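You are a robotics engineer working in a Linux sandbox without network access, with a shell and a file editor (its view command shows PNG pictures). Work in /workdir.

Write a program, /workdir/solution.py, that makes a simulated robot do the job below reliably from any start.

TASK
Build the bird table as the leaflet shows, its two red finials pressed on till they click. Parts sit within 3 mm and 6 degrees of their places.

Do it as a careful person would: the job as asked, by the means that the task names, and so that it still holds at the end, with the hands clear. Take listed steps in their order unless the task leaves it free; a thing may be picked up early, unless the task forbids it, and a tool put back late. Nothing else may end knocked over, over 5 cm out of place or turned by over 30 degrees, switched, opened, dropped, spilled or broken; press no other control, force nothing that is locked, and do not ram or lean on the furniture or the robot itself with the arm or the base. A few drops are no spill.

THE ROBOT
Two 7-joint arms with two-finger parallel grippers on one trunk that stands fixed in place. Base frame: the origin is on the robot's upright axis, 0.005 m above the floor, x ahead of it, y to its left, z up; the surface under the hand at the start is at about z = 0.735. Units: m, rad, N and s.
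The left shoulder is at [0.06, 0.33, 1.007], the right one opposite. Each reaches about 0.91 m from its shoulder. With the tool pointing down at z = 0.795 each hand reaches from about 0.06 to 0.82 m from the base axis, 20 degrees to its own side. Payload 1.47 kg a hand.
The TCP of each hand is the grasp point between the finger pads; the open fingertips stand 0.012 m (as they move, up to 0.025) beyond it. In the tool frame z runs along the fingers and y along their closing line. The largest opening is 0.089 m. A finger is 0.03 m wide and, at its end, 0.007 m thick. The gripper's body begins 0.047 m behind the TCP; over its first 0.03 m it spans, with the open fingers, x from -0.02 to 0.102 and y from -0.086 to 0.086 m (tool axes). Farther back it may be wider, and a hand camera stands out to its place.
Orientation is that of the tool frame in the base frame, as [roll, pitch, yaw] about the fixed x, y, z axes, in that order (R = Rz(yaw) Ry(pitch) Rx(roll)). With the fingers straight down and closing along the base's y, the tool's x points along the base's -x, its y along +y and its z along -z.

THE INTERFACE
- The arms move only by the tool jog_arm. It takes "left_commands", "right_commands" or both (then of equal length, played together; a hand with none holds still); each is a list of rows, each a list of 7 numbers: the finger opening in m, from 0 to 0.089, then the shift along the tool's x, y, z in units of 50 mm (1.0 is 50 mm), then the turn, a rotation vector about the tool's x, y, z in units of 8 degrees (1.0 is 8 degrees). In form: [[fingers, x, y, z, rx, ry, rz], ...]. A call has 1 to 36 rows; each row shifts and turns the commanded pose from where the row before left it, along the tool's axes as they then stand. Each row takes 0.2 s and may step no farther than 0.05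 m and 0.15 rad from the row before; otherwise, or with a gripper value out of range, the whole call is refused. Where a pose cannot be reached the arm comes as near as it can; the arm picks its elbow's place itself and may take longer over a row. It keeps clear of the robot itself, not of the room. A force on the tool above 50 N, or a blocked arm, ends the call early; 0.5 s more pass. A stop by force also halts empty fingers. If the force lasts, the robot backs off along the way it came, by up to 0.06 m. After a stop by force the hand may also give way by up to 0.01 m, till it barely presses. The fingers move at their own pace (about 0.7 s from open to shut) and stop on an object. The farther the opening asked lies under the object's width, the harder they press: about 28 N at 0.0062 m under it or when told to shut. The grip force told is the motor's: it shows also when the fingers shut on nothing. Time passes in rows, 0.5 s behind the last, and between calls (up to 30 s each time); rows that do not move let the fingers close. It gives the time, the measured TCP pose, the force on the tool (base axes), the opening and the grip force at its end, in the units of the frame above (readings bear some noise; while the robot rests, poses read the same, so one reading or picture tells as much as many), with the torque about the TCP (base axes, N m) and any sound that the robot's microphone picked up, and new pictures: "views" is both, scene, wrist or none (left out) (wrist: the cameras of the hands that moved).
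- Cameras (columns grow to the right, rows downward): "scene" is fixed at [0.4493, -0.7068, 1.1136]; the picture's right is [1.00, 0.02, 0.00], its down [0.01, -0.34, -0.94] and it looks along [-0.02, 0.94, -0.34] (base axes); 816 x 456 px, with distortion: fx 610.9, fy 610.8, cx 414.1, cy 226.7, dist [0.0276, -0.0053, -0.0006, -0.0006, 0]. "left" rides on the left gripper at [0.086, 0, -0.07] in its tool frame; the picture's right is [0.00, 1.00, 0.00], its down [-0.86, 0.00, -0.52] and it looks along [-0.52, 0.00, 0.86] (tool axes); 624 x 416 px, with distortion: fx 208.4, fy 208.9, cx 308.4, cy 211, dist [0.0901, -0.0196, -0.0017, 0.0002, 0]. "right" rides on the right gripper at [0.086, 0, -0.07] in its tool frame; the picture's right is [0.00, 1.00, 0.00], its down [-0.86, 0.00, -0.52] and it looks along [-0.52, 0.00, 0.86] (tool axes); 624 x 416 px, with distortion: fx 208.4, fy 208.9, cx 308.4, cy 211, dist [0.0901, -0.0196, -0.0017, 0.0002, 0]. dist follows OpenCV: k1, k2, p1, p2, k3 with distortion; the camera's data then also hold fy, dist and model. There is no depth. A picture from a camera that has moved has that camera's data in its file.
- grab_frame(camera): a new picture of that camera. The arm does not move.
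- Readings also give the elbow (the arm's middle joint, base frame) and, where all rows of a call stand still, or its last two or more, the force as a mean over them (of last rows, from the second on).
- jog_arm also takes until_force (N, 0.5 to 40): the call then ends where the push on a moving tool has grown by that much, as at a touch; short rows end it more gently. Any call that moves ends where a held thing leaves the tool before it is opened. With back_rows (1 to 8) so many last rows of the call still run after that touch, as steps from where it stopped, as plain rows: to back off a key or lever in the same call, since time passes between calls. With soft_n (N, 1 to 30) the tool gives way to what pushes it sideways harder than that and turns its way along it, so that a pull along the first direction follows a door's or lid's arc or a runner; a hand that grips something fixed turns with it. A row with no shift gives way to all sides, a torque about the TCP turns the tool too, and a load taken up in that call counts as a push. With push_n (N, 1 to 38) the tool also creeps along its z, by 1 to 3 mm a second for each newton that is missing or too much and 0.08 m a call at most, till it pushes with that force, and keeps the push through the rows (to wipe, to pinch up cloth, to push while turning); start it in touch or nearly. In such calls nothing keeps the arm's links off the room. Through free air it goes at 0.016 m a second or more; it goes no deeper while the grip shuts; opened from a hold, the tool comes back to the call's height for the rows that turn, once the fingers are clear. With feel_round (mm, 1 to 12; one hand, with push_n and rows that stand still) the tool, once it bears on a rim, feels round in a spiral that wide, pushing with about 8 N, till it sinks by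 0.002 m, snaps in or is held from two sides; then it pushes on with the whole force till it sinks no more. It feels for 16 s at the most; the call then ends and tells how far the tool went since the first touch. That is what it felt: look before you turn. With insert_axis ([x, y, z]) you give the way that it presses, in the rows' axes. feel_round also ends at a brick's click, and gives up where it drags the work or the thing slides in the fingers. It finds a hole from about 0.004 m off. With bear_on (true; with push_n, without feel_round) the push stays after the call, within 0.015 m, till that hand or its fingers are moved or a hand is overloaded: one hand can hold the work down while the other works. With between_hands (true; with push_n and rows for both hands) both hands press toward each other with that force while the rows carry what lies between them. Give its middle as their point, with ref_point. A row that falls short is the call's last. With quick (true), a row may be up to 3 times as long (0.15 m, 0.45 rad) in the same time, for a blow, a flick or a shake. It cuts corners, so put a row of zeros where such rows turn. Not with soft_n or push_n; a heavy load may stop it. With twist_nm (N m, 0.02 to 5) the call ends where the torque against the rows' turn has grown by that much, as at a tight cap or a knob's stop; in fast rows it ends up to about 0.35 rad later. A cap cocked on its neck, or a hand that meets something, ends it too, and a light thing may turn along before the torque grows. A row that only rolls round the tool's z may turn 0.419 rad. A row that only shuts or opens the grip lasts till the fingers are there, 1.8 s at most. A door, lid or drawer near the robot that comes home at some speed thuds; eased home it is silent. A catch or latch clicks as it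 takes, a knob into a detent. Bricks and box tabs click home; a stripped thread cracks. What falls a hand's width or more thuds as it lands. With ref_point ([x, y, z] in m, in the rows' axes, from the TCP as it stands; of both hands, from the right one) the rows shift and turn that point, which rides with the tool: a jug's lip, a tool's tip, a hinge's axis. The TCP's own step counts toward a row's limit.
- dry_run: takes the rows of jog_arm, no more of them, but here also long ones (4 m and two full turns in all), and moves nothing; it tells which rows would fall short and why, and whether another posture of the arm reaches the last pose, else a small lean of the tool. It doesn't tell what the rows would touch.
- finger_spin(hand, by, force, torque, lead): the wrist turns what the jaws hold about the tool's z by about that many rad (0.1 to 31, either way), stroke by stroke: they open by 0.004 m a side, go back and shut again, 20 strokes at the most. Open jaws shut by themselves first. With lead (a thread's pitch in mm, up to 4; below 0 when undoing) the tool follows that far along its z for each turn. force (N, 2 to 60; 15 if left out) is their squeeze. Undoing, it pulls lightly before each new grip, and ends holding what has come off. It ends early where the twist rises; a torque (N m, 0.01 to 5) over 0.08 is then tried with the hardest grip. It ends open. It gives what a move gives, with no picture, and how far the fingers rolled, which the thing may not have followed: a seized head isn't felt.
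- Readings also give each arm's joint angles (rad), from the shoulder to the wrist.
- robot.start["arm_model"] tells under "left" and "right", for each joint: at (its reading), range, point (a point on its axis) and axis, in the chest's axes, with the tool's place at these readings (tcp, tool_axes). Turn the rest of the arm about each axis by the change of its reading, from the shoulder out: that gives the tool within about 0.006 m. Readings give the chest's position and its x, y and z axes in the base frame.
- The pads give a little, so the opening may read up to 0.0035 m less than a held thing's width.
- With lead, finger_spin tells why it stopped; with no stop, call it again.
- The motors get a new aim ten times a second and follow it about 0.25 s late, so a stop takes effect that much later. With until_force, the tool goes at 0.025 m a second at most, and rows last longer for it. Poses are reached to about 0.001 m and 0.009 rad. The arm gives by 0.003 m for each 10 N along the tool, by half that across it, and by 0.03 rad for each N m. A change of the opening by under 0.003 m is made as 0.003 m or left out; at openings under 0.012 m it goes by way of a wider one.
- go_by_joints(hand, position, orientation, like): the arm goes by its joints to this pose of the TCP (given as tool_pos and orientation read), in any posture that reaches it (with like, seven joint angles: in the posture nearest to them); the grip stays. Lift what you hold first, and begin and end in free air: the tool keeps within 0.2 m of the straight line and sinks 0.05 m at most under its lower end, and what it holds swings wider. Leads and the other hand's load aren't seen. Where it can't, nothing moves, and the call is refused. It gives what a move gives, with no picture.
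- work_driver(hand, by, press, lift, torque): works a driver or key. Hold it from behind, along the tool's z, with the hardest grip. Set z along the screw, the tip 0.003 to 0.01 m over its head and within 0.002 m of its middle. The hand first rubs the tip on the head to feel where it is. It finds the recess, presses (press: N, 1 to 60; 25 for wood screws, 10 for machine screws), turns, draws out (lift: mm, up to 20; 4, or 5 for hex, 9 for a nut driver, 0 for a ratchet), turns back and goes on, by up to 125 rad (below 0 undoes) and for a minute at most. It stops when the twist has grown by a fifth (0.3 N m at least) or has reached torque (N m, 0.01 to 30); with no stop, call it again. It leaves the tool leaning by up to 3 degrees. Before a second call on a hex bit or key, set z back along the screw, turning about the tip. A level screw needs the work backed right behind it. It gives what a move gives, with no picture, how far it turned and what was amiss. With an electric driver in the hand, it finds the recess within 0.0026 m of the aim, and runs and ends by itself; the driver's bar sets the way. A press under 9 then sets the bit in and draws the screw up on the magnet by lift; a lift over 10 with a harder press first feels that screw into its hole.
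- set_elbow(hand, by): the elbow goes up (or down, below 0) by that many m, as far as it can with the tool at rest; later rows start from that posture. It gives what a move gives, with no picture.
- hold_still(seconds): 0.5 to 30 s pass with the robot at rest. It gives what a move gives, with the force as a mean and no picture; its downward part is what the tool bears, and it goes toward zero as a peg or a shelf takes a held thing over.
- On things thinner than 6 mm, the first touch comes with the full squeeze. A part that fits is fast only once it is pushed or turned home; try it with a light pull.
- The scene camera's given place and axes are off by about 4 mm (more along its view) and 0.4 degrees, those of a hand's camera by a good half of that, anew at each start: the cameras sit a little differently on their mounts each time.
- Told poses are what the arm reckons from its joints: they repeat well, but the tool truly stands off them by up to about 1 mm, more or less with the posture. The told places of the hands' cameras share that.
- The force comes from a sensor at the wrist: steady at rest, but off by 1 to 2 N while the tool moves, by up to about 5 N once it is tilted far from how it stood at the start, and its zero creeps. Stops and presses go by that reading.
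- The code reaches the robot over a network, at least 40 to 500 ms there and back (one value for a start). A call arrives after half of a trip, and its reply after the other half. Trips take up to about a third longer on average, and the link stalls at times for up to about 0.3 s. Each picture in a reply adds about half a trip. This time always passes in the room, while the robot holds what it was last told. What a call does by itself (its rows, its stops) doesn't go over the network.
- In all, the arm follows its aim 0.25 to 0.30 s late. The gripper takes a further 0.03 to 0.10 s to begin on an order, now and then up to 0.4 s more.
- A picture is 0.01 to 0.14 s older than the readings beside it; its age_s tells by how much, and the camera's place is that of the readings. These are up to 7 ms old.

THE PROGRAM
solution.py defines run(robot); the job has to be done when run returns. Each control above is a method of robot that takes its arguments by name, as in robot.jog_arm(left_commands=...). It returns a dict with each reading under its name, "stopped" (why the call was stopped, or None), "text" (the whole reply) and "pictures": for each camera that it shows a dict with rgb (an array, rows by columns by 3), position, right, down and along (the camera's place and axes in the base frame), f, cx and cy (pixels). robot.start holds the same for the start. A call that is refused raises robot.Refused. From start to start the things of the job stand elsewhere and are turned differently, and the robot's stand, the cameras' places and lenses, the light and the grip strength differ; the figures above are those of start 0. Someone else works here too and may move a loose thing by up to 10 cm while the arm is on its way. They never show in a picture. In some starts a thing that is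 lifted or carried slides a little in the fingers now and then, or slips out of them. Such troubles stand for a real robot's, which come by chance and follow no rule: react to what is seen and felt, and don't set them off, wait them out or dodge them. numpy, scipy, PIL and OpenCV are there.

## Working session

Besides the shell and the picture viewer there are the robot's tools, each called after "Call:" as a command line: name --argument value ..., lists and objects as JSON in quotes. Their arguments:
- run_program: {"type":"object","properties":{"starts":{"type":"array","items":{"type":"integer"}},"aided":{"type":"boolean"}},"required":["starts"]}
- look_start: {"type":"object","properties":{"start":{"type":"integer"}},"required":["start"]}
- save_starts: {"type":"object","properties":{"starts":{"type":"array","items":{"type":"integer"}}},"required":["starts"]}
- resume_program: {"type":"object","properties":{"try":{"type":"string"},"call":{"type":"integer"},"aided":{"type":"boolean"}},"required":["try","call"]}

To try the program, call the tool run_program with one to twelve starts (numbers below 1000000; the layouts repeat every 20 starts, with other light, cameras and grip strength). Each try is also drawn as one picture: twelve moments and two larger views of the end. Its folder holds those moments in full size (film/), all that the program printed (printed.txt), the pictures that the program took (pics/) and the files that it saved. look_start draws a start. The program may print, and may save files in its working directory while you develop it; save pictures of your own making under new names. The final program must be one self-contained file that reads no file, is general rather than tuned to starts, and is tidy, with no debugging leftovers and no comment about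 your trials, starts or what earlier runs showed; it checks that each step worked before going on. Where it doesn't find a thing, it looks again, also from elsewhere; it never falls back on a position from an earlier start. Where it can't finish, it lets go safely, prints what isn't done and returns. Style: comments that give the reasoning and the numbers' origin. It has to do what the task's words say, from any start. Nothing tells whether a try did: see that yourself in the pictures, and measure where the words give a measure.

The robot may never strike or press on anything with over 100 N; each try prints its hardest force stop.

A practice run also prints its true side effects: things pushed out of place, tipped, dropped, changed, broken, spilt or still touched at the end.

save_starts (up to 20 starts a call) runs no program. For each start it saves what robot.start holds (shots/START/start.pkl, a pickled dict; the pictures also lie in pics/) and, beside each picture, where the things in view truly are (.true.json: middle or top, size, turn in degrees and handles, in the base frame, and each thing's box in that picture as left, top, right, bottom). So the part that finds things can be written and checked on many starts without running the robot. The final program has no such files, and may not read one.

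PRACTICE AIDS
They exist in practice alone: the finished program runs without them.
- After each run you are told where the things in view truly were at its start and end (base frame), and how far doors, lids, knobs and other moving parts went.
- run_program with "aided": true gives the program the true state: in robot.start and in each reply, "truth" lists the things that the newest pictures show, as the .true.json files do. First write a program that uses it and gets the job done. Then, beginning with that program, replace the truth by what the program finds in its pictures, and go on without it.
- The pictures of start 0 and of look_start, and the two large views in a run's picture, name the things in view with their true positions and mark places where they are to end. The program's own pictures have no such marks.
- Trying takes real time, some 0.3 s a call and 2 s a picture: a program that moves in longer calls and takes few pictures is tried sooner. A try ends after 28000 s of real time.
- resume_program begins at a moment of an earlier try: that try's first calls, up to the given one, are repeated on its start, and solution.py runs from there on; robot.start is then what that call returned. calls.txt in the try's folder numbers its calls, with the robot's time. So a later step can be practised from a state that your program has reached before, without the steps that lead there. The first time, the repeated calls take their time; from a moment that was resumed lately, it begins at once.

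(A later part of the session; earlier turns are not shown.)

```bash
cd /workdir && cat dev/src/10_geometry.py dev/src/20_shape.py dev/src/25_kit.py
```

```text
import collections
import functools
import itertools

import cv2
import numpy as np
from scipy.spatial import ConvexHull
from scipy.spatial.transform import Rotation

MM = 1e-3
DEG = np.pi / 180
X, Y, Z = np.eye(3)


# ----------------------------------------------------------------------------
# Poses (4 x 4 matrices)
# ----------------------------------------------------------------------------

def pose(rotation=np.eye(3), position=(0, 0, 0)):
    T = np.eye(4)
    T[:3, :3], T[:3, 3] = rotation, position
    return T


def shift(vector):
    return pose(position=vector)


def turn(vector):
    return pose(cv2.Rodrigues(np.array(vector, float))[0])


def turn_onto(a, b):
    """The shortest turn that takes the direction a to b."""
    axis = np.cross(a, b) + 1e-9 * np.cross(a, (0.1, 1, 0))  # opposites need some axis too
    return turn(axis / np.linalg.norm(axis) * np.arccos(np.clip(a @ b, -1, 1)))


def inverse(T):
    return pose(T[:3, :3].T, -T[:3, :3].T @ T[:3, 3])


def moved(T, points):
    return points @ T[:3, :3].T + T[:3, 3]


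def nudged(T, step):
    """T after a step (shift, rotation vector) along its own axes."""
    return T @ shift(step[:3]) @ turn(step[3:])


def step_between(A, B):
    """The step along A's axes that leads to B."""
    D = inverse(A) @ B
    return np.r_[D[:3, 3], Rotation.from_matrix(D[:3, :3]).as_rotvec()]


def stations(A, B, count):
    """The poses that cut the straight way from A to B into count steps."""
    way = step_between(A, B)
    return [nudged(A, way * i / count) for i in range(count + 1)]


def norm(vectors):
    return np.linalg.norm(vectors, axis=-1)


def unit(vectors):
    return vectors / (norm(vectors)[..., None] + 1e-12)


def spread(shift_mm, turn_deg):
    """Six standard deviations of a pose; either argument is one value or three."""
    return np.r_[np.ones(3) * shift_mm * MM, np.ones(3) * turn_deg * DEG]


def pointing_down(position, yaw, pitch=0.0):
    """A tool pose with the fingers down, whose camera looks out along yaw.

    A positive pitch swings the fingers back, so the camera looks more steeply down.
    """
    return shift(position) @ turn(Z * yaw) @ turn(Y * (np.pi + pitch))


# ----------------------------------------------------------------------------
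# Shapes
# ----------------------------------------------------------------------------

CREASE, OUTLINE, MOUTH = range(3)  # kinds of edge; a mouth is the rim of a hole or groove
SIDES = 10                         # round solids count as prisms of this many sides


class Shape:
    """A rigid thing, described in mm and kept in m.

    edges   points on sharp edges, for the cameras to find
    limbs   points on the axes of round pieces, whose outline depends on the viewpoint
    solids  convex pieces (as planes), which hide things and take up room
    skin    points on the surface, for keeping clear of it
    """

    def __init__(self, name, colour, flips=(), is_round=False):
        self.name, self.colour = name, colour
        self.flips = flips              # axes about which half a turn leaves it the same
        self.is_round = is_round        # any turn about z leaves it the same
        self.edges = np.zeros((0, 13))  # point, tangent, both faces' normals, is a mouth
        self.limbs = np.zeros((0, 8))   # point, axis, radius, slope of the radius
        self.knobs = []                 # centres and radii of balls
        self.solids = np.zeros((0, SIDES + 2, 4))
        self.bounds = np.zeros((0, 4))  # a sphere round each solid
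        self.skin = np.zeros((0, 3))
        self.corners = np.zeros((0, 3))
        self.bulk = np.zeros((0, 3))    # points well inside the solids

    def _edge(self, points, tangents, first, second, mouth):
        columns = np.broadcast_arrays(points * MM, tangents, first, second)
        rows = np.c_[np.hstack(columns), np.full(len(points), mouth)]
        self.edges = np.vstack([self.edges, rows])

    def _line(self, a, b, first, second, mouth=False):
        # The count grows with the root of the length, so short ends have their say too.
        count = int(1.3 * np.sqrt(norm(b - a)) - 0.5)
        along = (np.arange(count)[:, None] + 0.8) / (count + 0.6)
        self._edge(a + along * (b - a), unit(b - a), first, second, mouth)

    def _solid(self, corners):
        corners = corners * MM
        planes = ConvexHull(corners).equations
        alike = planes[:, :3] @ planes[:, :3].T > 0.9999
        planes = planes[np.unique(alike.argmax(1))]
        self.solids = np.vstack([self.solids, np.resize(planes, (1, SIDES + 2, 4))])
        self.corners = np.vstack([self.corners, corners])
        middle = corners.mean(0)
        self.bounds = np.vstack([self.bounds, np.r_[middle, norm(corners - middle).max()]])
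        inner = np.linspace(middle, corners[::len(corners) // 8 | 1], 4, False)
        self.bulk = np.vstack([self.bulk, inner.reshape(-1, 3)])

    @staticmethod
    def _between(a, b, pitch=4.0):
        return np.linspace(a, b, int(np.max(norm(b - a)) / pitch) + 2)

    @staticmethod
    def _spokes(frame, count):
        angles = np.arange(count)[:, None] * 2 * np.pi / count
        return np.cos(angles) * frame[:3, 0] + np.sin(angles) * frame[:3, 1]

    def prism(self, outline, depth, frame=pose(), pieces=None):
        """An anticlockwise outline in the frame's xy, drawn out evenly along its z.

        pieces lists the corners of its convex parts, where it has several.
        """
        flat = moved(frame, np.c_[outline, np.zeros(len(outline))])
        axis = frame[:3, 2]
        half = axis * depth / 2
        ahead = np.roll(flat, -1, 0)
        walls = unit(np.cross(ahead - flat, axis))
        for i, (a, b) in enumerate(zip(flat, ahead)):
            self._line(a + half, b + half, axis, walls[i])
            self._line(a - half, b - half, -axis, walls[i])
            self._line(a - half, a + half, walls[i - 1], walls[i])
            wall = self._between(self._between(a, b) - half, self._between(a, b) + half, 6.0)
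            self.skin = np.vstack([self.skin, wall.reshape(-1, 3) * MM])
        for piece in pieces or [range(len(flat))]:
            self._solid(np.vstack([flat[list(piece)] + half, flat[list(piece)] - half]))
        return self

    def block(self, length, width, height, at=(0, 0, 0)):
        """A box whose underside's middle is at `at`."""
        outline = np.array([(-1, -1), (1, -1), (1, 1), (-1, 1)]) * (length / 2, width / 2)
        return self.prism(outline, height, shift(at + Z * height / 2))

    def turned(self, profile, rims, frame=pose()):
        """A round piece from (radius, height) pairs going up; rims are its sharp corners."""
        profile = np.array(profile, float)
        origin, axis = frame[:3, 3], frame[:3, 2]
        runs = unit(np.diff(profile, axis=0))
        normals = np.vstack([(0, -1), runs[:, ::-1] * (1, -1), (0, 1)])
        for i in rims:
            radius, height = profile[i]
            spokes = self._spokes(frame, 2 * int(2.6 * np.sqrt(radius) + 0.5))
            below, above = (spokes * n[0] + axis * n[1] for n in normals[i:i + 2])
            self._edge(origin + axis * height + spokes * radius, np.cross(axis, spokes),
                       above, below, False)
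        for (r0, h0), (r1, h1) in zip(profile, profile[1:]):
            spokes = self._spokes(frame, 4 * int(r0 / 2 + 2))
            wall = self._between(spokes * r0 + axis * h0, spokes * r1 + axis * h1)
            self.skin = np.vstack([self.skin, (origin + wall.reshape(-1, 3)) * MM])
            count = int((h1 - h0) / 3 + 0.3)
            for t in (np.arange(count) + 0.5) / max(count, 1):
                point, radius = origin + axis * (h0 + t * (h1 - h0)), r0 + t * (r1 - r0)
                limb = np.r_[point * MM, axis, radius * MM, (r1 - r0) / (h1 - h0)]
                self.limbs = np.vstack([self.limbs, limb])
            if count:
                spokes = self._spokes(frame, SIDES)
                self._solid(origin + np.vstack([spokes * r0 + axis * h0, spokes * r1 + axis * h1]))
        return self

    def knob(self, at, radius):
        """A ball. Its outline is always a circle, so its cones need no limbs."""
        angles, limbs = np.array([35, 72, 108, 140, 170]) * DEG, self.limbs
        self.turned(radius * np.c_[np.sin(angles), -np.cos(angles)], [], shift(at))
        self.limbs = limbs
        self.knobs.append((np.multiply(at, MM), radius * MM))
        return self

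    def hole(self, at, diameter, facing=Z):
        spokes = self._spokes(pose(), 2 * int(2.6 * np.sqrt(diameter / 2) + 0.5))
        self._edge(at + spokes * diameter / 2, np.cross(Z, spokes), facing, -spokes, True)
        return self

    def groove(self, at, length, width):
        ends = at + np.array([(-1, -1, 0), (1, -1, 0), (1, 1, 0), (-1, 1, 0)]) * (length, width, 0) / 2
        for a, b in zip(ends, np.roll(ends, -1, 0)):
            self._line(a, b, Z, unit(np.cross(Z, b - a)), True)
        return self

    def centre(self):
        return (self.skin.min(0) + self.skin.max(0)) / 2

    def radius(self):
        return norm(self.skin - self.centre).max()

    def twins(self):
        """The moves that bring the shape back onto itself."""
        if self.is_round:
            return [turn(Z * angle * DEG) for angle in range(0, 360, 15)]
        return [pose()] + [shift(self.centre) @ turn(axis * np.pi) @ shift(-self.centre)
                           for axis in self.flips]

    def rests(self):
        """The ways it can lie on a flat top, as turns: upright first, then the lowest ones."""
        planes = ConvexHull(self.skin).equations
        depths = planes[:, :3] @ self.centre + planes[:, 3]
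        feet = self.centre - depths[:, None] * planes[:, :3]
        stable = (feet @ planes[:, :3].T + planes[:, 3]).max(1) < 0.01 * MM
        rests = [pose()]
        for up in -planes[stable, :3][np.argsort(-depths[stable])]:
            if not any(self.same_way_up(up, rest[2, :3]) for rest in rests):
                rests.append(turn_onto(up, Z))
        return rests

    def same_way_up(self, one, other):
        if self.is_round:
            return abs(one[2] - other[2]) < 0.15
        return any(one @ twin[:3, :3] @ other > 0.98 for twin in self.twins)

    def apart(self, A, B):
        """How far the shape's ends move from pose A to the nearest pose that looks like B."""
        ends = self.centre + self.radius * np.array([Z, -Z] if self.is_round else [X, -X, Z / 4])
        twins = self.twins[:1] if self.is_round else self.twins
        return min(norm(moved(A, ends) - moved(B @ twin, ends)).max() for twin in twins)

    def yaw_period(self, up):
        if self.is_round and abs(up[2]) > 0.9:
            return 0.0
        return np.pi if any(abs(axis @ up) > 0.9 for axis in self.flips) else 2 * np.pi

    def seen_from_above(self, up, count=72):
        """Points, directions and radii (0 for sharp ones) of edges that any high view shows."""
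        points, tangents, first, second = (self.edges[:, i:i + 3] for i in (0, 3, 6, 9))
        shown = (first @ up > 0.3) | ((second @ up > 0.3) & (self.edges[:, 12] == 0))
        shown &= ~self.hides(up * 10, points, -0.25 * MM)
        rows = np.vstack([np.c_[points, tangents, np.zeros(len(points))][shown],
                          self.limbs[:, :7], self.limbs[:, :7] * (1, 1, 1, 1, 1, 1, -1)])
        for centre, radius in self.knobs:
            ways = self._spokes(turn_onto(Z, up), 16)
            rows = np.vstack([rows, np.c_[np.tile(centre, (16, 1)), ways, np.full(16, radius)]])
        rows = rows[np.linspace(0, len(rows) - 1, min(count, len(rows))).astype(int)]
        return rows[:, :3], rows[:, 3:6], rows[:, 6]

    def contour(self, eye):
        """Edges that face the eye: points, tangents, directions off the material, kinds."""
        points, tangents, first, second = (self.edges[:, i:i + 3] for i in (0, 3, 6, 9))
        mouth = self.edges[:, 12] > 0
        sight = unit(eye - points)
        a, b = (sight * first).sum(1), (sight * second).sum(1)
        shown = np.where(mouth, a > 0.2, (a > 0) | (b > 0))
        kinds = np.where(mouth, MOUTH, np.where((a > 0) & (b > 0), CREASE, OUTLINE))
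        outward = np.where(mouth[:, None], second, first + second)
        found = [(points[shown], tangents[shown], outward[shown], kinds[shown])]

        # A cone's outline runs where its surface normal is square to the line of sight.
        centre, axis, radius, slope = np.split(self.limbs, [3, 6, 7], 1)
        along = ((eye - centre) * axis).sum(1, keepdims=True)
        across = eye - centre - along * axis
        cosine = (radius + slope * along) / (norm(across)[:, None] + 1e-9)
        shown = np.abs(cosine[:, 0]) < 0.9
        sine = np.sqrt(1 - np.minimum(cosine ** 2, 1))
        near = unit(across)
        side = np.cross(axis, near)
        for spoke in (cosine * near + sine * side, cosine * near - sine * side):
            found.append(((centre + radius * spoke)[shown], unit(axis + slope * spoke)[shown],
                          spoke[shown], np.full(shown.sum(), OUTLINE)))
        for centre, radius in self.knobs:
            sight = unit(eye - centre)
            spokes = self._spokes(turn_onto(Z, sight), 24)
            found.append((centre + radius * spokes, np.cross(sight, spokes), spokes,
                          np.full(len(spokes), OUTLINE)))
        return [np.concatenate(column) for column in zip(*found)]

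    def hides(self, eye, points, margin):
        """Which points lie behind the solids, grown by margin (all in the shape's frame)."""
        rays = points - eye
        to_bound = self.bounds[:, :3] - eye
        miss = norm(to_bound) ** 2 - np.maximum(unit(rays) @ to_bound.T, 0) ** 2
        ray, solid = np.nonzero(miss < (self.bounds[:, 3] + abs(margin)) ** 2)
        room = (margin - self.solids[..., 3] - self.solids[..., :3] @ eye)[solid]
        speed = np.einsum("nkj,nj->nk", self.solids[solid, :, :3], rays[ray]) + 1e-12
        enter = np.where(speed < 0, room / speed, 0).max(1)
        leave = np.where(speed > 0, room / speed, 1).min(1)
        hit = (enter > 0) & (enter < np.minimum(leave, 1))  # a camera looks out of its own case
        return np.bincount(ray[hit], minlength=len(points)) > 0


class Body:
    """A thing at a place. A held one has its hand, and T is then given in the tool's frame."""

    def __init__(self, shape, T, hand=None):
        self.shape, self.T, self.hand = shape, T, hand

    @property
    def centre(self):
        return moved(self.T, self.shape.centre)

    @property
    def corners(self):
        return moved(self.T, self.shape.corners)

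    def distance(self, points, solids=slice(None)):
        """How far each point lies outside the solids, at least (below 0: inside)."""
        planes = self.shape.solids[solids].reshape(-1, 4) @ inverse(self.T)
        heights = planes[:, :3] @ points.T + planes[:, 3:]
        return heights.reshape(-1, SIDES + 2, len(points)).max(1).min(0)

    def gap_to(self, other, enough):
        """The room between two bodies, or enough if there is more."""
        if norm(self.centre - other.centre) > self.shape.radius + other.shape.radius + enough:
            return enough
        mine, theirs = self.shape.bounds, other.shape.bounds
        spans = norm(moved(self.T, mine[:, None, :3]) - moved(other.T, theirs[:, :3]))
        close = spans < mine[:, 3:] + theirs[:, 3] + enough
        if not close.any():
            return enough
        return min(enough, other.distance(self.corners, close.any(0)).min(),
                   self.distance(moved(other.T, other.shape.skin), close.any(1)).min())

    def overlaps(self, other):
        """Whether much of one body lies inside the other; a tenon in its hole does not count."""
        return norm(self.centre - other.centre) < self.shape.radius + other.shape.radius and any(
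            np.mean(a.distance(moved(b.T, b.shape.bulk)) < 0) > 0.27
            for a, b in ((self, other), (other, self)))

    def seen_at(self, view):
        return view.tools[self.hand] @ self.T if self.hand else self.T


# ----------------------------------------------------------------------------
# The kit. Sizes are in mm, measured on the parts in close pictures.
# A part's origin is the middle of the face it stands on when built, x along its length.
# ----------------------------------------------------------------------------

UPRIGHT = turn(X * 90 * DEG)   # for outlines drawn in x and z
HALF_TURN = turn(Z * 180 * DEG)
ROOF_PITCH = 28 * DEG
TRAY_HEIGHT = 11.1 * MM


def add_dowel(shape, height, frame):
    shape.turned([(3.45, 0), (3.45, height - 1.2), (2.5, height)], [2], frame)


def floor_shape():
    shape = Shape("floor", "wood").block(200, 150, 18)
    for side in (-1, 1):
        shape.hole((80 * side, 55, 18), 10).hole((80 * side, -55, 18), 10)
        shape.groove((0, 64 * side, 18), 124.4, 8.3).groove((89 * side, 0, 18), 8.3, 74.4)
    return shape.hole((-30, 0, 18), 49.7).hole((38, 0, 18), 7.8)


def gable_shape():
    outline = [(-70, 0), (70, 0), (70, 9.7), (7.3, 43), (7.3, 27.7),
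               (-7.3, 27.7), (-7.3, 43), (-70, 9.7)]
    shape = Shape("gable", "wood", [Z])
    shape.prism(outline, 18, UPRIGHT, [(0, 1, 2, 4, 5, 7), (2, 3, 4), (5, 6, 7)])
    for side in (-1, 1):
        add_dowel(shape, 15, shift((49.6 * side, 0, 20.6)) @ turn(Y * side * ROOF_PITCH))
        shape.hole((55 * side, 0, 0), 10.6, -Z)
    return shape


def ridge_shape():
    right = [(70.5, 0), (70.5, 6.1), (89.5, 6.1), (89.5, 0), (104, 0), (104, 30)]
    outline = right + [(-x, z) for x, z in right[::-1]]
    shape = Shape("ridge beam", "wood", [Z])
    shape.prism(outline, 14, UPRIGHT, [(0, 1, 10, 11), (2, 3, 4, 5), (6, 7, 8, 9), (2, 5, 6, 9)])
    for side in (-1, 1):
        add_dowel(shape, 23, shift((60 * side, 0, 30)))
    return shape


def drilled_board(name, colour, size, hole_x, diameter, flips=(X, Y, Z)):
    shape = Shape(name, colour, flips).block(*size)
    for x in (-hole_x, hole_x):
        shape.hole((x, 0, size[2]), diameter).hole((x, 0, 0), diameter, -Z)
    return shape


def panel_shape():
    shape = drilled_board("roof panel", "green", (216, 92, 8), 80, 8.1, flips=())
    for x in (-56, 0, 56):
        shape.block(13.6, 73.4, 11.8, (x, -9, 8))  # the battens run out at the eaves, -y
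    return shape


def post_shape():
    lower = [(10, 0), (10, 15.5), (7.8, 19.5), (9.7, 23), (7.5, 28), (9.5, 41)]
    upper = [(radius, 90 - height) for radius, height in lower[::-1]]
    profile = [(3.8, -14), (5, -12.5), (5, 0)] + lower + upper + [(5, 90), (5, 114.5), (3.8, 116)]
    return Shape("post", "wood", is_round=True).turned(profile, [0, 1, 3, 14, 17])


def small_parts_tray():
    shape = Shape("tray of small parts", "grey").block(329.6, 299.6, 11.1)
    shape.block(27.5, 27.5, 14, (40, -120, 11.1))  # the peg's stand
    for x, y, gap, length in [(-143, 72, 7.5, 74), (-100, 72, 7.5, 74), (-143, -65, 7.5, 44),
                              (-100, -65, 7.5, 44), (143, 36, 10.5, 104)]:
        for side in (-1, 1):
            shape.block(4, length, 5, (x + side * gap, y, 11.1))  # rails beside thin parts
    return shape


def roof_tray():
    shape = Shape("tray of roof parts", "grey").block(329.6, 299.6, 11.1)
    shape.block(240, 30, 15, (-15, -126, 11.1))  # the posts' rack
    return shape.block(48, 8, 6, (112, -46, 11.1)).block(48, 8, 6, (112, 114, 11.1))


def leaflet_shape():
    leaning = turn(X * 60 * DEG)
    return Shape("leaflet", "white").prism([(-210, 0), (210, 0), (210, 305), (-210, 305)], 3, leaning)


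FLOOR = floor_shape()
LONG_SLAT = Shape("long slat", "wood", [X, Y, Z]).block(123.6, 7.9, 29.9)
SHORT_SLAT = Shape("short slat", "wood", [X, Y, Z]).block(73.6, 7.9, 29.9)
DISH = Shape("seed dish", "blue", is_round=True).turned(
    [(23.5, 0), (24.2, 7.5), (26.9, 25.4), (26, 26.3)], [0, 2])
PEG = Shape("apple peg", "wood", is_round=True).turned(
    [(2.8, -13), (4, -11.5), (4, 0), (8, 0), (8, 16.3), (5, 20.5), (4.9, 47), (2, 58)], [0, 1, 3, 4])
POST = post_shape()
BEAM = drilled_board("wall plate", "wood", (192, 18, 16), 80, 10.4)
GABLE = gable_shape()
RIDGE = ridge_shape()
PANEL = panel_shape()
CAP = drilled_board("ridge cap", "white", (215.6, 36, 12), 60, 8.1)
FINIAL = Shape("finial", "red", is_round=True).turned(
    [(8.9, 0), (8.9, 13.2), (5.2, 15)], [0, 1]).knob((0, 0, 23), 8.4)
BARE_TRAY = Shape("tray", "grey", [Z]).block(329.6, 299.6, 11.1)
TRAYS = [small_parts_tray(), roof_tray()]
LEAFLET = leaflet_shape()

# Where a part may be held: a point that the pads cover, the line along which they close,
# the width there, and a cost if the hold is off balance or less firm.
HOLDS = {
    LONG_SLAT: [((x, 0, 24), Y, 7.9, abs(x) / 35) for x in (0, -40, 40)],
    SHORT_SLAT: [((x, 0, 24), Y, 7.9, abs(x) / 25) for x in (0, -25, 25)],
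    DISH: [((0, 0, 23), Y, 53.6, 0)],
    PEG: [((0, 0, 11), Y, 16, 0), ((0, 0, 38), Y, 9.9, 1)],
    POST: [((0, 0, 80), Y, 20, 0)],
    BEAM: [((x, 0, 10.5), Y, 18, abs(x) / 30) for x in (0, -45, 45)],
    GABLE: [((0, 0, 22), Y, 18, 0)] + [((x, 0, 15), Y, 18, 1.2) for x in (-35, 35)],
    RIDGE: [((x, 0, 22), Y, 14, abs(x) / 30) for x in (0, -40, 40)],
    PANEL: [((x, 0, 15.3), axis, 13.6, abs(x) / 20) for x in (0, -56, 56) for axis in (X, -X)],
    CAP: [((x, 0, 7.3), Y, 36, abs(x) / 25) for x in (0, -40, 40)],
    FINIAL: [((0, 0, 7.5), Y, 17.8, 0), ((0, 0, 23), Y, 16.8, 2), ((0, 0, 15.7), Z, 31.4, 2)],
}

# A place in the bird table: the part's pose in the floor's frame, how far it is let in
# along its own z, and the kind of part that takes it.
Place = collections.namedtuple("Place", "shape T depth mate")


def places(shape, at, depth, mate, turned=pose(), paired=True):
    """A place, with its like half a turn round the floor."""
    first = shift(np.multiply(at, MM)) @ turned
    return [Place(shape, T, depth * MM, mate) for T in [first, HALF_TURN @ first][:1 + paired]]


CROSSWISE = turn(Z * 90 * DEG)
STEPS = [  # in the leaflet's order
    places(SHORT_SLAT, (89, 0, 10), 8, FLOOR, CROSSWISE),
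    places(LONG_SLAT, (0, 64, 10), 8, FLOOR),
    places(PEG, (38, 0, 18), 13, FLOOR, paired=False),
    places(DISH, (-30, 0, 12), 6, FLOOR, paired=False),
    places(POST, (80, 55, 18), 14, FLOOR) + places(POST, (80, -55, 18), 14, FLOOR),
    places(BEAM, (0, 55, 108), 26, POST),
    places(GABLE, (80, 0, 124), 10, POST, CROSSWISE),
    places(RIDGE, (0, 0, 145.8), 21, GABLE, paired=False),
    places(PANEL, (0, -49.6, 144.6), 15, GABLE, turn(X * ROOF_PITCH)),
    places(CAP, (0, 0, 175.8), 23, RIDGE, paired=False),
    places(FINIAL, (60, 0, 187.8), 11, RIDGE),
]


# ----------------------------------------------------------------------------
# The gripper
# ----------------------------------------------------------------------------

WIDE_OPEN = 0.089


def fingertip(opening):
    """How far the fingertips stand beyond the TCP: each finger swings on a 55 mm link."""
    return 0.0255 - 0.055 + np.sqrt(0.055 ** 2 - (opening / 2 - 0.009) ** 2)


@functools.lru_cache(maxsize=None)
def gripper_shape(opening_mm):
    shape = Shape("gripper", "black")
    pad, tip = opening_mm / 2, fingertip(opening_mm * MM) / MM
    for frame in (turn(Z * 90 * DEG) @ UPRIGHT, turn(Z * -90 * DEG) @ UPRIGHT):
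        for outline, width in [([(0, -41), (7, -41), (7, 0), (0, 0)], 30),         # pad
                               ([(7, -41), (13, -41), (13, -8), (7, -8)], 15),     # its backing
                               ([(0, -60), (30, -78), (42, -72), (17, -36), (0, -36)], 28)]:
            shape.prism(np.add(outline, (pad, tip)), width, frame)
    shape.prism([(-40, -150), (40, -150), (21, -47), (-21, -47)], 104, UPRIGHT)    # housing
    shape.prism([(-56, -115), (-28, -115), (-28, -74), (-56, -74)], 36, UPRIGHT)   # plug
    shape.turned([(125, -310), (125, -195), (50, -194), (50, -150)], [])           # wrist
    return shape.prism([(34, -125), (88, -98), (105, -79), (92, -62), (72, -72), (34, -110)],
                       32, UPRIGHT)                                                # camera
```

```bash
cd /workdir && cat dev/src/30_view.py dev/src/35_fit.py dev/src/40_search.py
```

```text
# ----------------------------------------------------------------------------
# Pictures, and fitting shapes to their edges
# ----------------------------------------------------------------------------

# Brightness and two colour differences; those count more, as grain and shadows leave them alone.
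CHANNELS = np.array([[0.33, 0.34, 0.33], [0.6, 0.0, -0.6], [-0.35, 0.7, -0.35]], np.float32)


def sample(image, pixels, interpolation=cv2.INTER_LINEAR):
    """The image's values at an (n, m, 2) array of pixels."""
    runs = np.array_split(pixels.astype(np.float32), pixels.shape[1] // 30000 + 1, 1)
    return np.hstack([cv2.remap(image, run, None, interpolation, borderMode=cv2.BORDER_REPLICATE)
                      for run in runs])  # OpenCV takes under 32767 columns at a time


class View:
    """One picture, with the pose of its camera and of the hands at that moment."""

    def __init__(self, picture, mount, tools, grippers):
        self.rgb = np.asarray(picture["rgb"])
        self.focal = np.array([picture["f"], picture.get("fy", picture["f"])])
        self.middle = np.array([picture["cx"], picture["cy"]])
        self.lens = [float(k) for k in picture.get("dist", np.zeros(5))]
        axes = np.array([picture["right"], picture["down"], picture["along"]]).T
        self.told = pose(Rotation.from_matrix(axes).as_matrix(), picture["position"])
        self.mount = mount          # the camera's error on its mount, shared by its views
        self.slack = np.zeros(6)    # what the arm's own error adds in this posture
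        self.tools, self.grippers = tools, grippers
        self.range = 2.6 * MM * picture["f"]  # farther off, a slat is under 3 px wide
        image = cv2.GaussianBlur(self.rgb.astype(np.float32) @ CHANNELS.T, (0, 0), 0.6)
        self.dx = cv2.Scharr(image, -1, 1, 0, scale=1 / 32)
        self.dy = cv2.Scharr(image, -1, 0, 1, scale=1 / 32)
        # Most of a picture is plain surface, so the median gradient tells its grain.
        self.grain = float(np.median(norm(self.dx[::4, ::4]))) + 0.3

    @property
    def T(self):
        return nudged(self.told, self.mount + self.slack)

    def project(self, points):
        local = moved(inverse(self.T), points)
        depth = np.maximum(local[..., 2], 1e-3)
        x, y = local[..., 0] / depth, local[..., 1] / depth
        k1, k2, p1, p2, k3 = self.lens
        r2 = np.minimum(x * x + y * y, 3.5)  # the lens model folds back beyond the corners
        gain = 1 + r2 * (k1 + r2 * (k2 + r2 * k3)) + np.clip(2 * (p1 * y + p2 * x), -0.1, 0.1)
        return np.stack([x * gain + p2 * r2, y * gain + p1 * r2], -1) * self.focal + self.middle

    def rays(self, pixels):
        flat = cv2.undistortPoints(((pixels - self.middle) / self.focal)[None], np.eye(3),
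                                   np.array(self.lens)).reshape(-1, 2)
        return unit(np.c_[flat, np.ones(len(flat))]) @ self.T[:3, :3].T

    def frames(self, pixels, border=4):
        rows, columns = self.rgb.shape[:2]
        u, v = pixels[..., 0], pixels[..., 1]
        return (u > border) & (v > border) & (u < columns - 1 - border) & (v < rows - 1 - border)

    def hidden(self, points, bodies, margin):
        eye = self.T[:3, 3]
        behind = np.zeros(len(points), bool)
        rays = unit(points - eye)
        for body in bodies if len(points) else []:
            T = body.seen_at(self)
            towards = moved(T, body.shape.centre) - eye
            if towards @ towards - max((rays @ towards).max(), 0) ** 2 < body.shape.radius ** 2:
                back = inverse(T)
                behind |= body.shape.hides(moved(back, eye), moved(back, points), margin)
        return behind

    def shows(self, points):
        shown = self.frames(self.project(points)) & (norm(points - self.told[:3, 3]) < self.range)
        shown[shown] = ~self.hidden(points[shown], self.grippers, 0.8 * MM)
        return shown

    def edgels(self):
        return Edgels(self)


class Trace:
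    """A body's visible edges in one view, and the picture's edges found across them."""

    def __init__(self, view, body, others, reach):
        self.view, self.body = view, body
        T = body.seen_at(view)
        eye = moved(inverse(T), view.T[:3, 3])
        local, tangents, outward, kinds = body.shape.contour(eye)
        points = moved(T, local)
        keep = ~body.shape.hides(eye, local, -0.25 * MM)
        self.possible = keep.sum()
        keep[keep] = view.shows(points[keep])
        # Sight lines end 4 mm early, so that what a body stands on does not hide its foot.
        ends = points[keep] + 4 * MM * unit(view.told[:3, 3] - points[keep])
        keep[keep] = ~view.hidden(ends, [other for other in others if other is not body], 0.8 * MM)
        points, tangents, outward = points[keep], tangents[keep], outward[keep]
        self.points, self.kinds, self.keep = points, kinds[keep], keep
        if not len(points):
            return
        probes = view.project(points[:, None] + np.vstack([np.zeros(3), np.eye(3) * 1e-4]))
        self.pixels = probes[:, 0]
        flow = (probes[:, 1:] - probes[:, :1]) / 1e-4
        normals = unit(np.einsum("nij,ni->nj", flow, tangents @ T[:3, :3].T))[:, ::-1] * (1, -1)
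        gain = np.einsum("nij,nj->ni", flow, normals)
        sign = np.where((gain * (outward @ T[:3, :3].T)).sum(1) < 0, -1, 1)[:, None]
        self.normals = normals * sign  # in the picture, pointing off the material
        self.gain = gain * sign        # pixels along the normal for each m that the point moves
        self._measure(reach)

    def __len__(self):
        return len(self.points)

    def _measure(self, reach):
        steps = np.arange(-reach - 1, reach + 1.1, 1.0)
        line = self.pixels[:, None] + self.normals[:, None] * steps[:, None]
        nx, ny = self.normals[:, 0, None, None], self.normals[:, 1, None, None]
        aside = self.normals[:, None, ::-1] * (0.7, -0.7)
        dx, dy = (sum(sample(image, line + s * aside, cv2.INTER_CUBIC) for s in (-1, 1)) / 2
                  for image in (self.view.dx, self.view.dy))
        across, along = dx * nx + dy * ny, dy * nx - dx * ny
        size = norm(across)
        before, here, after = size[:, :-2], size[:, 1:-1], size[:, 2:]
        peak = (here > before) & (here >= after)
        peak &= (self.kinds != MOUTH)[:, None] | (across[:, 1:-1, 0] < 0)  # holes are dark
        curve = np.minimum(before - 2 * here + after, -1e-6)
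        self.offsets = steps[1:-1] + np.where(peak, 0.5 * (before - after) / curve, 0)
        energy = np.maximum(here ** 2 - 4 * norm(along)[:, 1:-1] ** 2, 0) * peak
        self.quality = energy / (energy + (3 * self.view.grain) ** 2)
        self.strength = np.sqrt(energy)

    def match(self, expected, tolerance):
        """For each point the likeliest edge near the expected offset: its miss and weight."""
        misses = self.offsets - np.reshape(expected, (-1, 1))
        nearness = np.exp(-0.5 * (misses / tolerance) ** 2)
        best = (self.quality * np.sqrt(self.strength) * nearness).argmax(1)
        rows = np.arange(len(self))
        return misses[rows, best], (self.quality * nearness)[rows, best]

    def leverage(self, frame):
        """Pixels that each point moves for a step of the given frame, which carries it."""
        moment = np.cross(self.points - frame[:3, 3], self.gain)
        return np.hstack([self.gain @ frame[:3, :3], moment @ frame[:3, :3]])


class Freedom:
    """Bodies that may move as one in a fit, by sigma along the axes of frame."""

    def __init__(self, bodies, sigma, frame=None):
        self.bodies, self.sigma = bodies, sigma
        self.frame = shift(bodies[0].centre) if frame is None else frame
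        self.step = np.zeros(6)
        self.origins = [inverse(self.frame) @ body.T for body in bodies]

    def apply(self):
        for body, origin in zip(self.bodies, self.origins):
            body.T = nudged(self.frame, self.step) @ origin


EDGE_NOISE = 0.6  # px; single points scatter by 0.25, but those along one edge err together


def fit(views, freedoms, scenery, reach=6, calibrate=False):
    """Move bodies until their edges lie on the pictures' edges, from up to reach px away.

    With calibrate, the errors of the cameras' mounts and of the arms' poses are fitted too.
    """
    unknowns = {id(free.step): (free.step, free.sigma) for free in freedoms}
    for view in views if calibrate else []:
        unknowns[id(view.mount)] = (view.mount, spread(3, 0.3))
        unknowns[id(view.slack)] = (view.slack, spread(0.3, 0.05))
    columns = {key: np.arange(6) + 6 * i for i, key in enumerate(unknowns)}
    stiffness = np.concatenate([sigma for _, sigma in unknowns.values()]) ** -2.0
    tolerance = reach * 0.6
    while tolerance > 0.45:
        equations = []
        for view, free in itertools.product(views, freedoms):
            for body in free.bodies:
                trace = Trace(view, body, scenery, max(2, round(tolerance / 0.6)))
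                if not len(trace):
                    continue
                frame = body.seen_at(view) @ inverse(body.T) @ nudged(free.frame, free.step)
                J, keys = trace.leverage(frame), [free.step]
                if calibrate:
                    camera = -trace.leverage(view.T)
                    J = np.hstack([J, camera, camera * (body.hand is None)])
                    keys += [view.mount, view.slack]
                equations.append((trace, J, np.concatenate([columns[id(key)] for key in keys])))
        so_far = np.concatenate([value for value, _ in unknowns.values()])
        change = np.zeros(len(so_far))
        for _ in range(3):
            H, g = np.diag(stiffness), -stiffness * so_far
            for trace, J, index in equations:
                expected = J @ change[index]
                miss, weight = trace.match(expected, max(tolerance, 0.7))
                weighted = J.T * weight / EDGE_NOISE ** 2
                H[np.ix_(index, index)] += weighted @ J
                g[index] += weighted @ (miss + expected)
            change = np.linalg.solve(H, g)
            tolerance *= 0.8
        for key, (value, _) in unknowns.items():
            value += change[columns[key]]
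        for free in freedoms:
            free.apply()


def has_colour(rgb, colour):
    """Generous tests, as the light, the cameras and the paint all vary."""
    r, g, b = np.moveaxis(rgb + 4.0, -1, 0)
    return {"red": r > 1.55 * g,
            "blue": b > 1.12 * r,
            "green": (g > 1.04 * r) & (g > b),
            "white": (r < 1.45 * b) & (g > 100),
            "wood": (r > 1.03 * b) & (r > 0.98 * g),
            "grey": r < 1.4 * b}[colour]


def support(views, body, scenery):
    """How well the pictures bear a body out (0 to 1), and how many views' worth of it they show."""
    agreed = asked = shown = 0.0
    for view in views:
        trace = Trace(view, body, scenery, 2)
        if len(trace) < 6:
            continue
        weight = trace.match(0, 1.0)[1]
        inside = sample(view.rgb, (trace.pixels - 2 * trace.normals)[None])[0]
        weight *= np.where(has_colour(inside, body.shape.colour), 1, 0.3)
        # Two faces that meet in a crease are often lit alike, so a missing crease says little.
        counts = np.where(trace.kinds == CREASE, 0.3, 1)
        agreed += weight @ counts
        asked += counts.sum()
        shown += len(trace) / trace.possible
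    return agreed / (asked + 2), shown


# ----------------------------------------------------------------------------
# Finding things anywhere on the table
# ----------------------------------------------------------------------------

class Edgels:
    """A view's edge pixels: each is a ray, and a plane through it in which the edge must lie."""

    def __init__(self, view):
        edges = cv2.Canny((view.dx * 16).astype(np.int16), (view.dy * 16).astype(np.int16),
                          24 * view.grain, 48 * view.grain, L2gradient=True)
        rows, columns = np.nonzero(edges)
        dx, dy = view.dx[rows, columns], view.dy[rows, columns]
        angle = 0.5 * np.arctan2(2 * (dx * dy).sum(1), (dx * dx - dy * dy).sum(1))
        across = np.c_[np.cos(angle), np.sin(angle)]
        pixels = np.c_[columns, rows].astype(float)
        energy = (dx * dx + dy * dy).sum(1)
        rays = view.rays(pixels)
        planes = unit(np.cross(rays, view.rays(pixels + across[:, ::-1] * (1, -1))))
        self.rays, self.planes = rays @ view.T[:3, :3], planes @ view.T[:3, :3]  # camera's axes
        self.quality = 250 * energy / (energy + (4 * view.grain) ** 2)
        self.quality[view.hidden(view.T[:3, 3] + 0.15 * rays, view.grippers, 1 * MM)] = 0
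        self.sides = sample(view.rgb, np.array([pixels + 2 * across, pixels - 2 * across]))


class Sweep:
    """Scores every place and turn of a shape over a patch of the table.

    For one height and one direction, the edge pixels that could belong to such an edge are cast
    onto a map of the patch, from all views. A pose's score is then a sum of shifted maps.
    """

    LAYER = TRAY_HEIGHT / 4

    def __init__(self, views, shape, low, high, pitch):
        self.views, self.shape, self.pitch = views, shape, pitch
        self.rim = int(shape.radius / pitch) + 2
        self.origin = np.array(low[:2]) - self.rim * pitch
        self.size = (np.subtract(high[:2], low[:2]) / pitch).astype(int) + 1
        self.maps, self.edgels = {}, []
        for view in views:
            edgels, back = view.edgels, view.T[:3, :3].T
            tinted = has_colour(edgels.sides, shape.colour).any(0) & (edgels.quality > 0)
            self.edgels.append((view.T[:3, 3], view.range, edgels.rays[tinted] @ back,
                                edgels.planes[tinted] @ back, edgels.quality[tinted]))

    def edge_map(self, key):
        if key not in self.maps:
            height, direction, radius = key[0] * self.LAYER, unit(np.array(key[1:4])), key[4] * MM
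            total = np.zeros(self.size + 2 * self.rim, np.uint16)
            for eye, farthest, rays, planes, quality in self.edgels:
                chosen = np.abs(planes @ direction) < 0.25
                rays, planes = rays[chosen], planes[chosen]
                aside = rays @ np.cross(direction, np.eye(3))
                starts = eye + radius * unit(aside)  # from a round outline to its axis
                run = (height - starts[:, 2]) / np.minimum(rays[:, 2], -1e-3)
                cells = ((starts + rays * run[:, None])[:, :2] - self.origin) / self.pitch
                cells = np.rint(cells).astype(int)
                good = (np.abs(planes @ direction) < 0.28 * norm(aside)) & (run < farthest)
                good &= np.all((cells >= 0) & (cells < total.shape), 1)
                marks = np.zeros(total.shape, np.uint8)
                marks[tuple(cells[good].T)] = quality[chosen][good] / 3
                total += marks + 2 * cv2.dilate(marks, None)
            self.maps[key] = total // 4
        return self.maps[key]

    def coverage(self, height):
        """How many of the views show each place."""
        axes = [(np.arange(0, n, 5) + self.rim + 2) * self.pitch for n in self.size]
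        grid = np.stack(np.meshgrid(*axes, [height], indexing="ij"), -1)[:, :, 0]
        points = grid.reshape(-1, 3) + np.r_[self.origin, 0]
        count = sum(view.shows(points) for view in self.views).reshape(grid.shape[:2])
        width = self.rim // 5 * 2 + 1
        count = cv2.blur(count.astype(np.float32), (width, width))
        return cv2.resize(count, (int(self.size[1]), int(self.size[0])))

    def guesses(self, rest, level, count):
        """The best (score, pose) pairs for the shape lying on one face at one height."""
        shape = self.shape
        lying = rest @ shift(-shape.centre)
        lying[2, 3] += level - moved(lying, shape.skin)[:, 2].min()
        points, directions, radii = shape.seen_from_above(rest[2, :3])
        sweep = shape.yaw_period(rest[2, :3])
        yaws = np.linspace(0, sweep, int(sweep / min(2 * self.pitch / shape.radius, 0.2)) + 1, False)
        best = np.zeros(self.size, np.uint16)
        best_yaw = np.zeros(self.size)
        for yaw in yaws:
            T = turn(Z * yaw) @ lying
            places, ways = moved(T, points), directions @ T[:3, :3].T
            ways *= np.where(ways @ (1, 0.01, 0.001) < 0, -1, 1)[:, None]
            keys = np.rint(np.c_[places[:, 2] / self.LAYER, ways * 4, radii / MM]).astype(int)
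            cells = np.rint(places[:, :2] / self.pitch).astype(int) + self.rim
            score = np.zeros_like(best)
            for key, (i, j) in zip(keys.tolist(), cells.tolist()):
                score += self.edge_map(tuple(key))[i:i + len(best), j:j + best.shape[1]]
            best_yaw[score > best] = yaw
            best = np.maximum(best, score)
        seen = self.coverage(moved(lying, shape.centre)[2])
        score = best / (62.5 * len(points) * (np.maximum(seen, 1) + 1.5))
        peaks = np.argwhere((score == cv2.dilate(score, np.ones((5, 5)))) & (score > 0))
        peaks = peaks[np.argsort(-score[tuple(peaks.T)])[:count]]
        return [(score[i, j], shift(np.r_[self.origin + (self.rim + np.r_[i, j]) * self.pitch, 0])
                 @ turn(Z * best_yaw[i, j]) @ lying) for i, j in peaks]


def search(views, shape, patch, rests, levels, scenery, follow=3):
    """Yields (support, body) for each thing of this shape in a patch, the clearest first.

    For each way of lying and each level, so many of the sweep's best guesses are fitted.
    """
    pitch = np.clip(shape.radius / 15, 1.5 * MM, 3.5 * MM)
    sweep = Sweep(views, shape, *patch, pitch)
    lists = [sweep.guesses(rest, level, 300) for rest in rests for level in levels]
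    scenery = list(scenery)
    while True:
        guesses = []
        for ranked in lists:
            chosen = []
            for score, T in ranked:
                if (len(chosen) < follow
                        and all(shape.apart(T, other) > 4 * pitch for _, other in chosen)
                        and not any(map(Body(shape, T).overlaps, scenery))):
                    chosen.append((score, T))
            guesses += chosen
        found = []
        for score, T in guesses:
            if score < 0.6 * max(score for score, _ in guesses):
                continue
            # Many things look much the same either way round, so both ways are tried.
            centre = moved(T, shape.centre)
            turned = shift(centre) @ HALF_TURN @ shift(-centre) @ T
            for start in [T] + [turned] * int(shape.apart(T, turned) > 4 * pitch):
                body = Body(shape, start)
                swivel = 2 + 0.3 / shape.radius  # degrees; small things are guessed coarsely
                fit(views, [Freedom([body], spread(4, (2, 2, swivel)))], scenery, reach=5)
                agreement, shown = support(views, body, scenery)
                if shown > 0.4 and not any(map(body.overlaps, scenery)):
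                    found.append((agreement, body))
        if not found:
            return
        best = max(found, key=lambda pair: pair[0])
        scenery.append(best[1])
        yield best


def patch_round(points, margin):
    points = np.reshape(points, (-1, 3))
    return points.min(0) - margin, points.max(0) + margin
```

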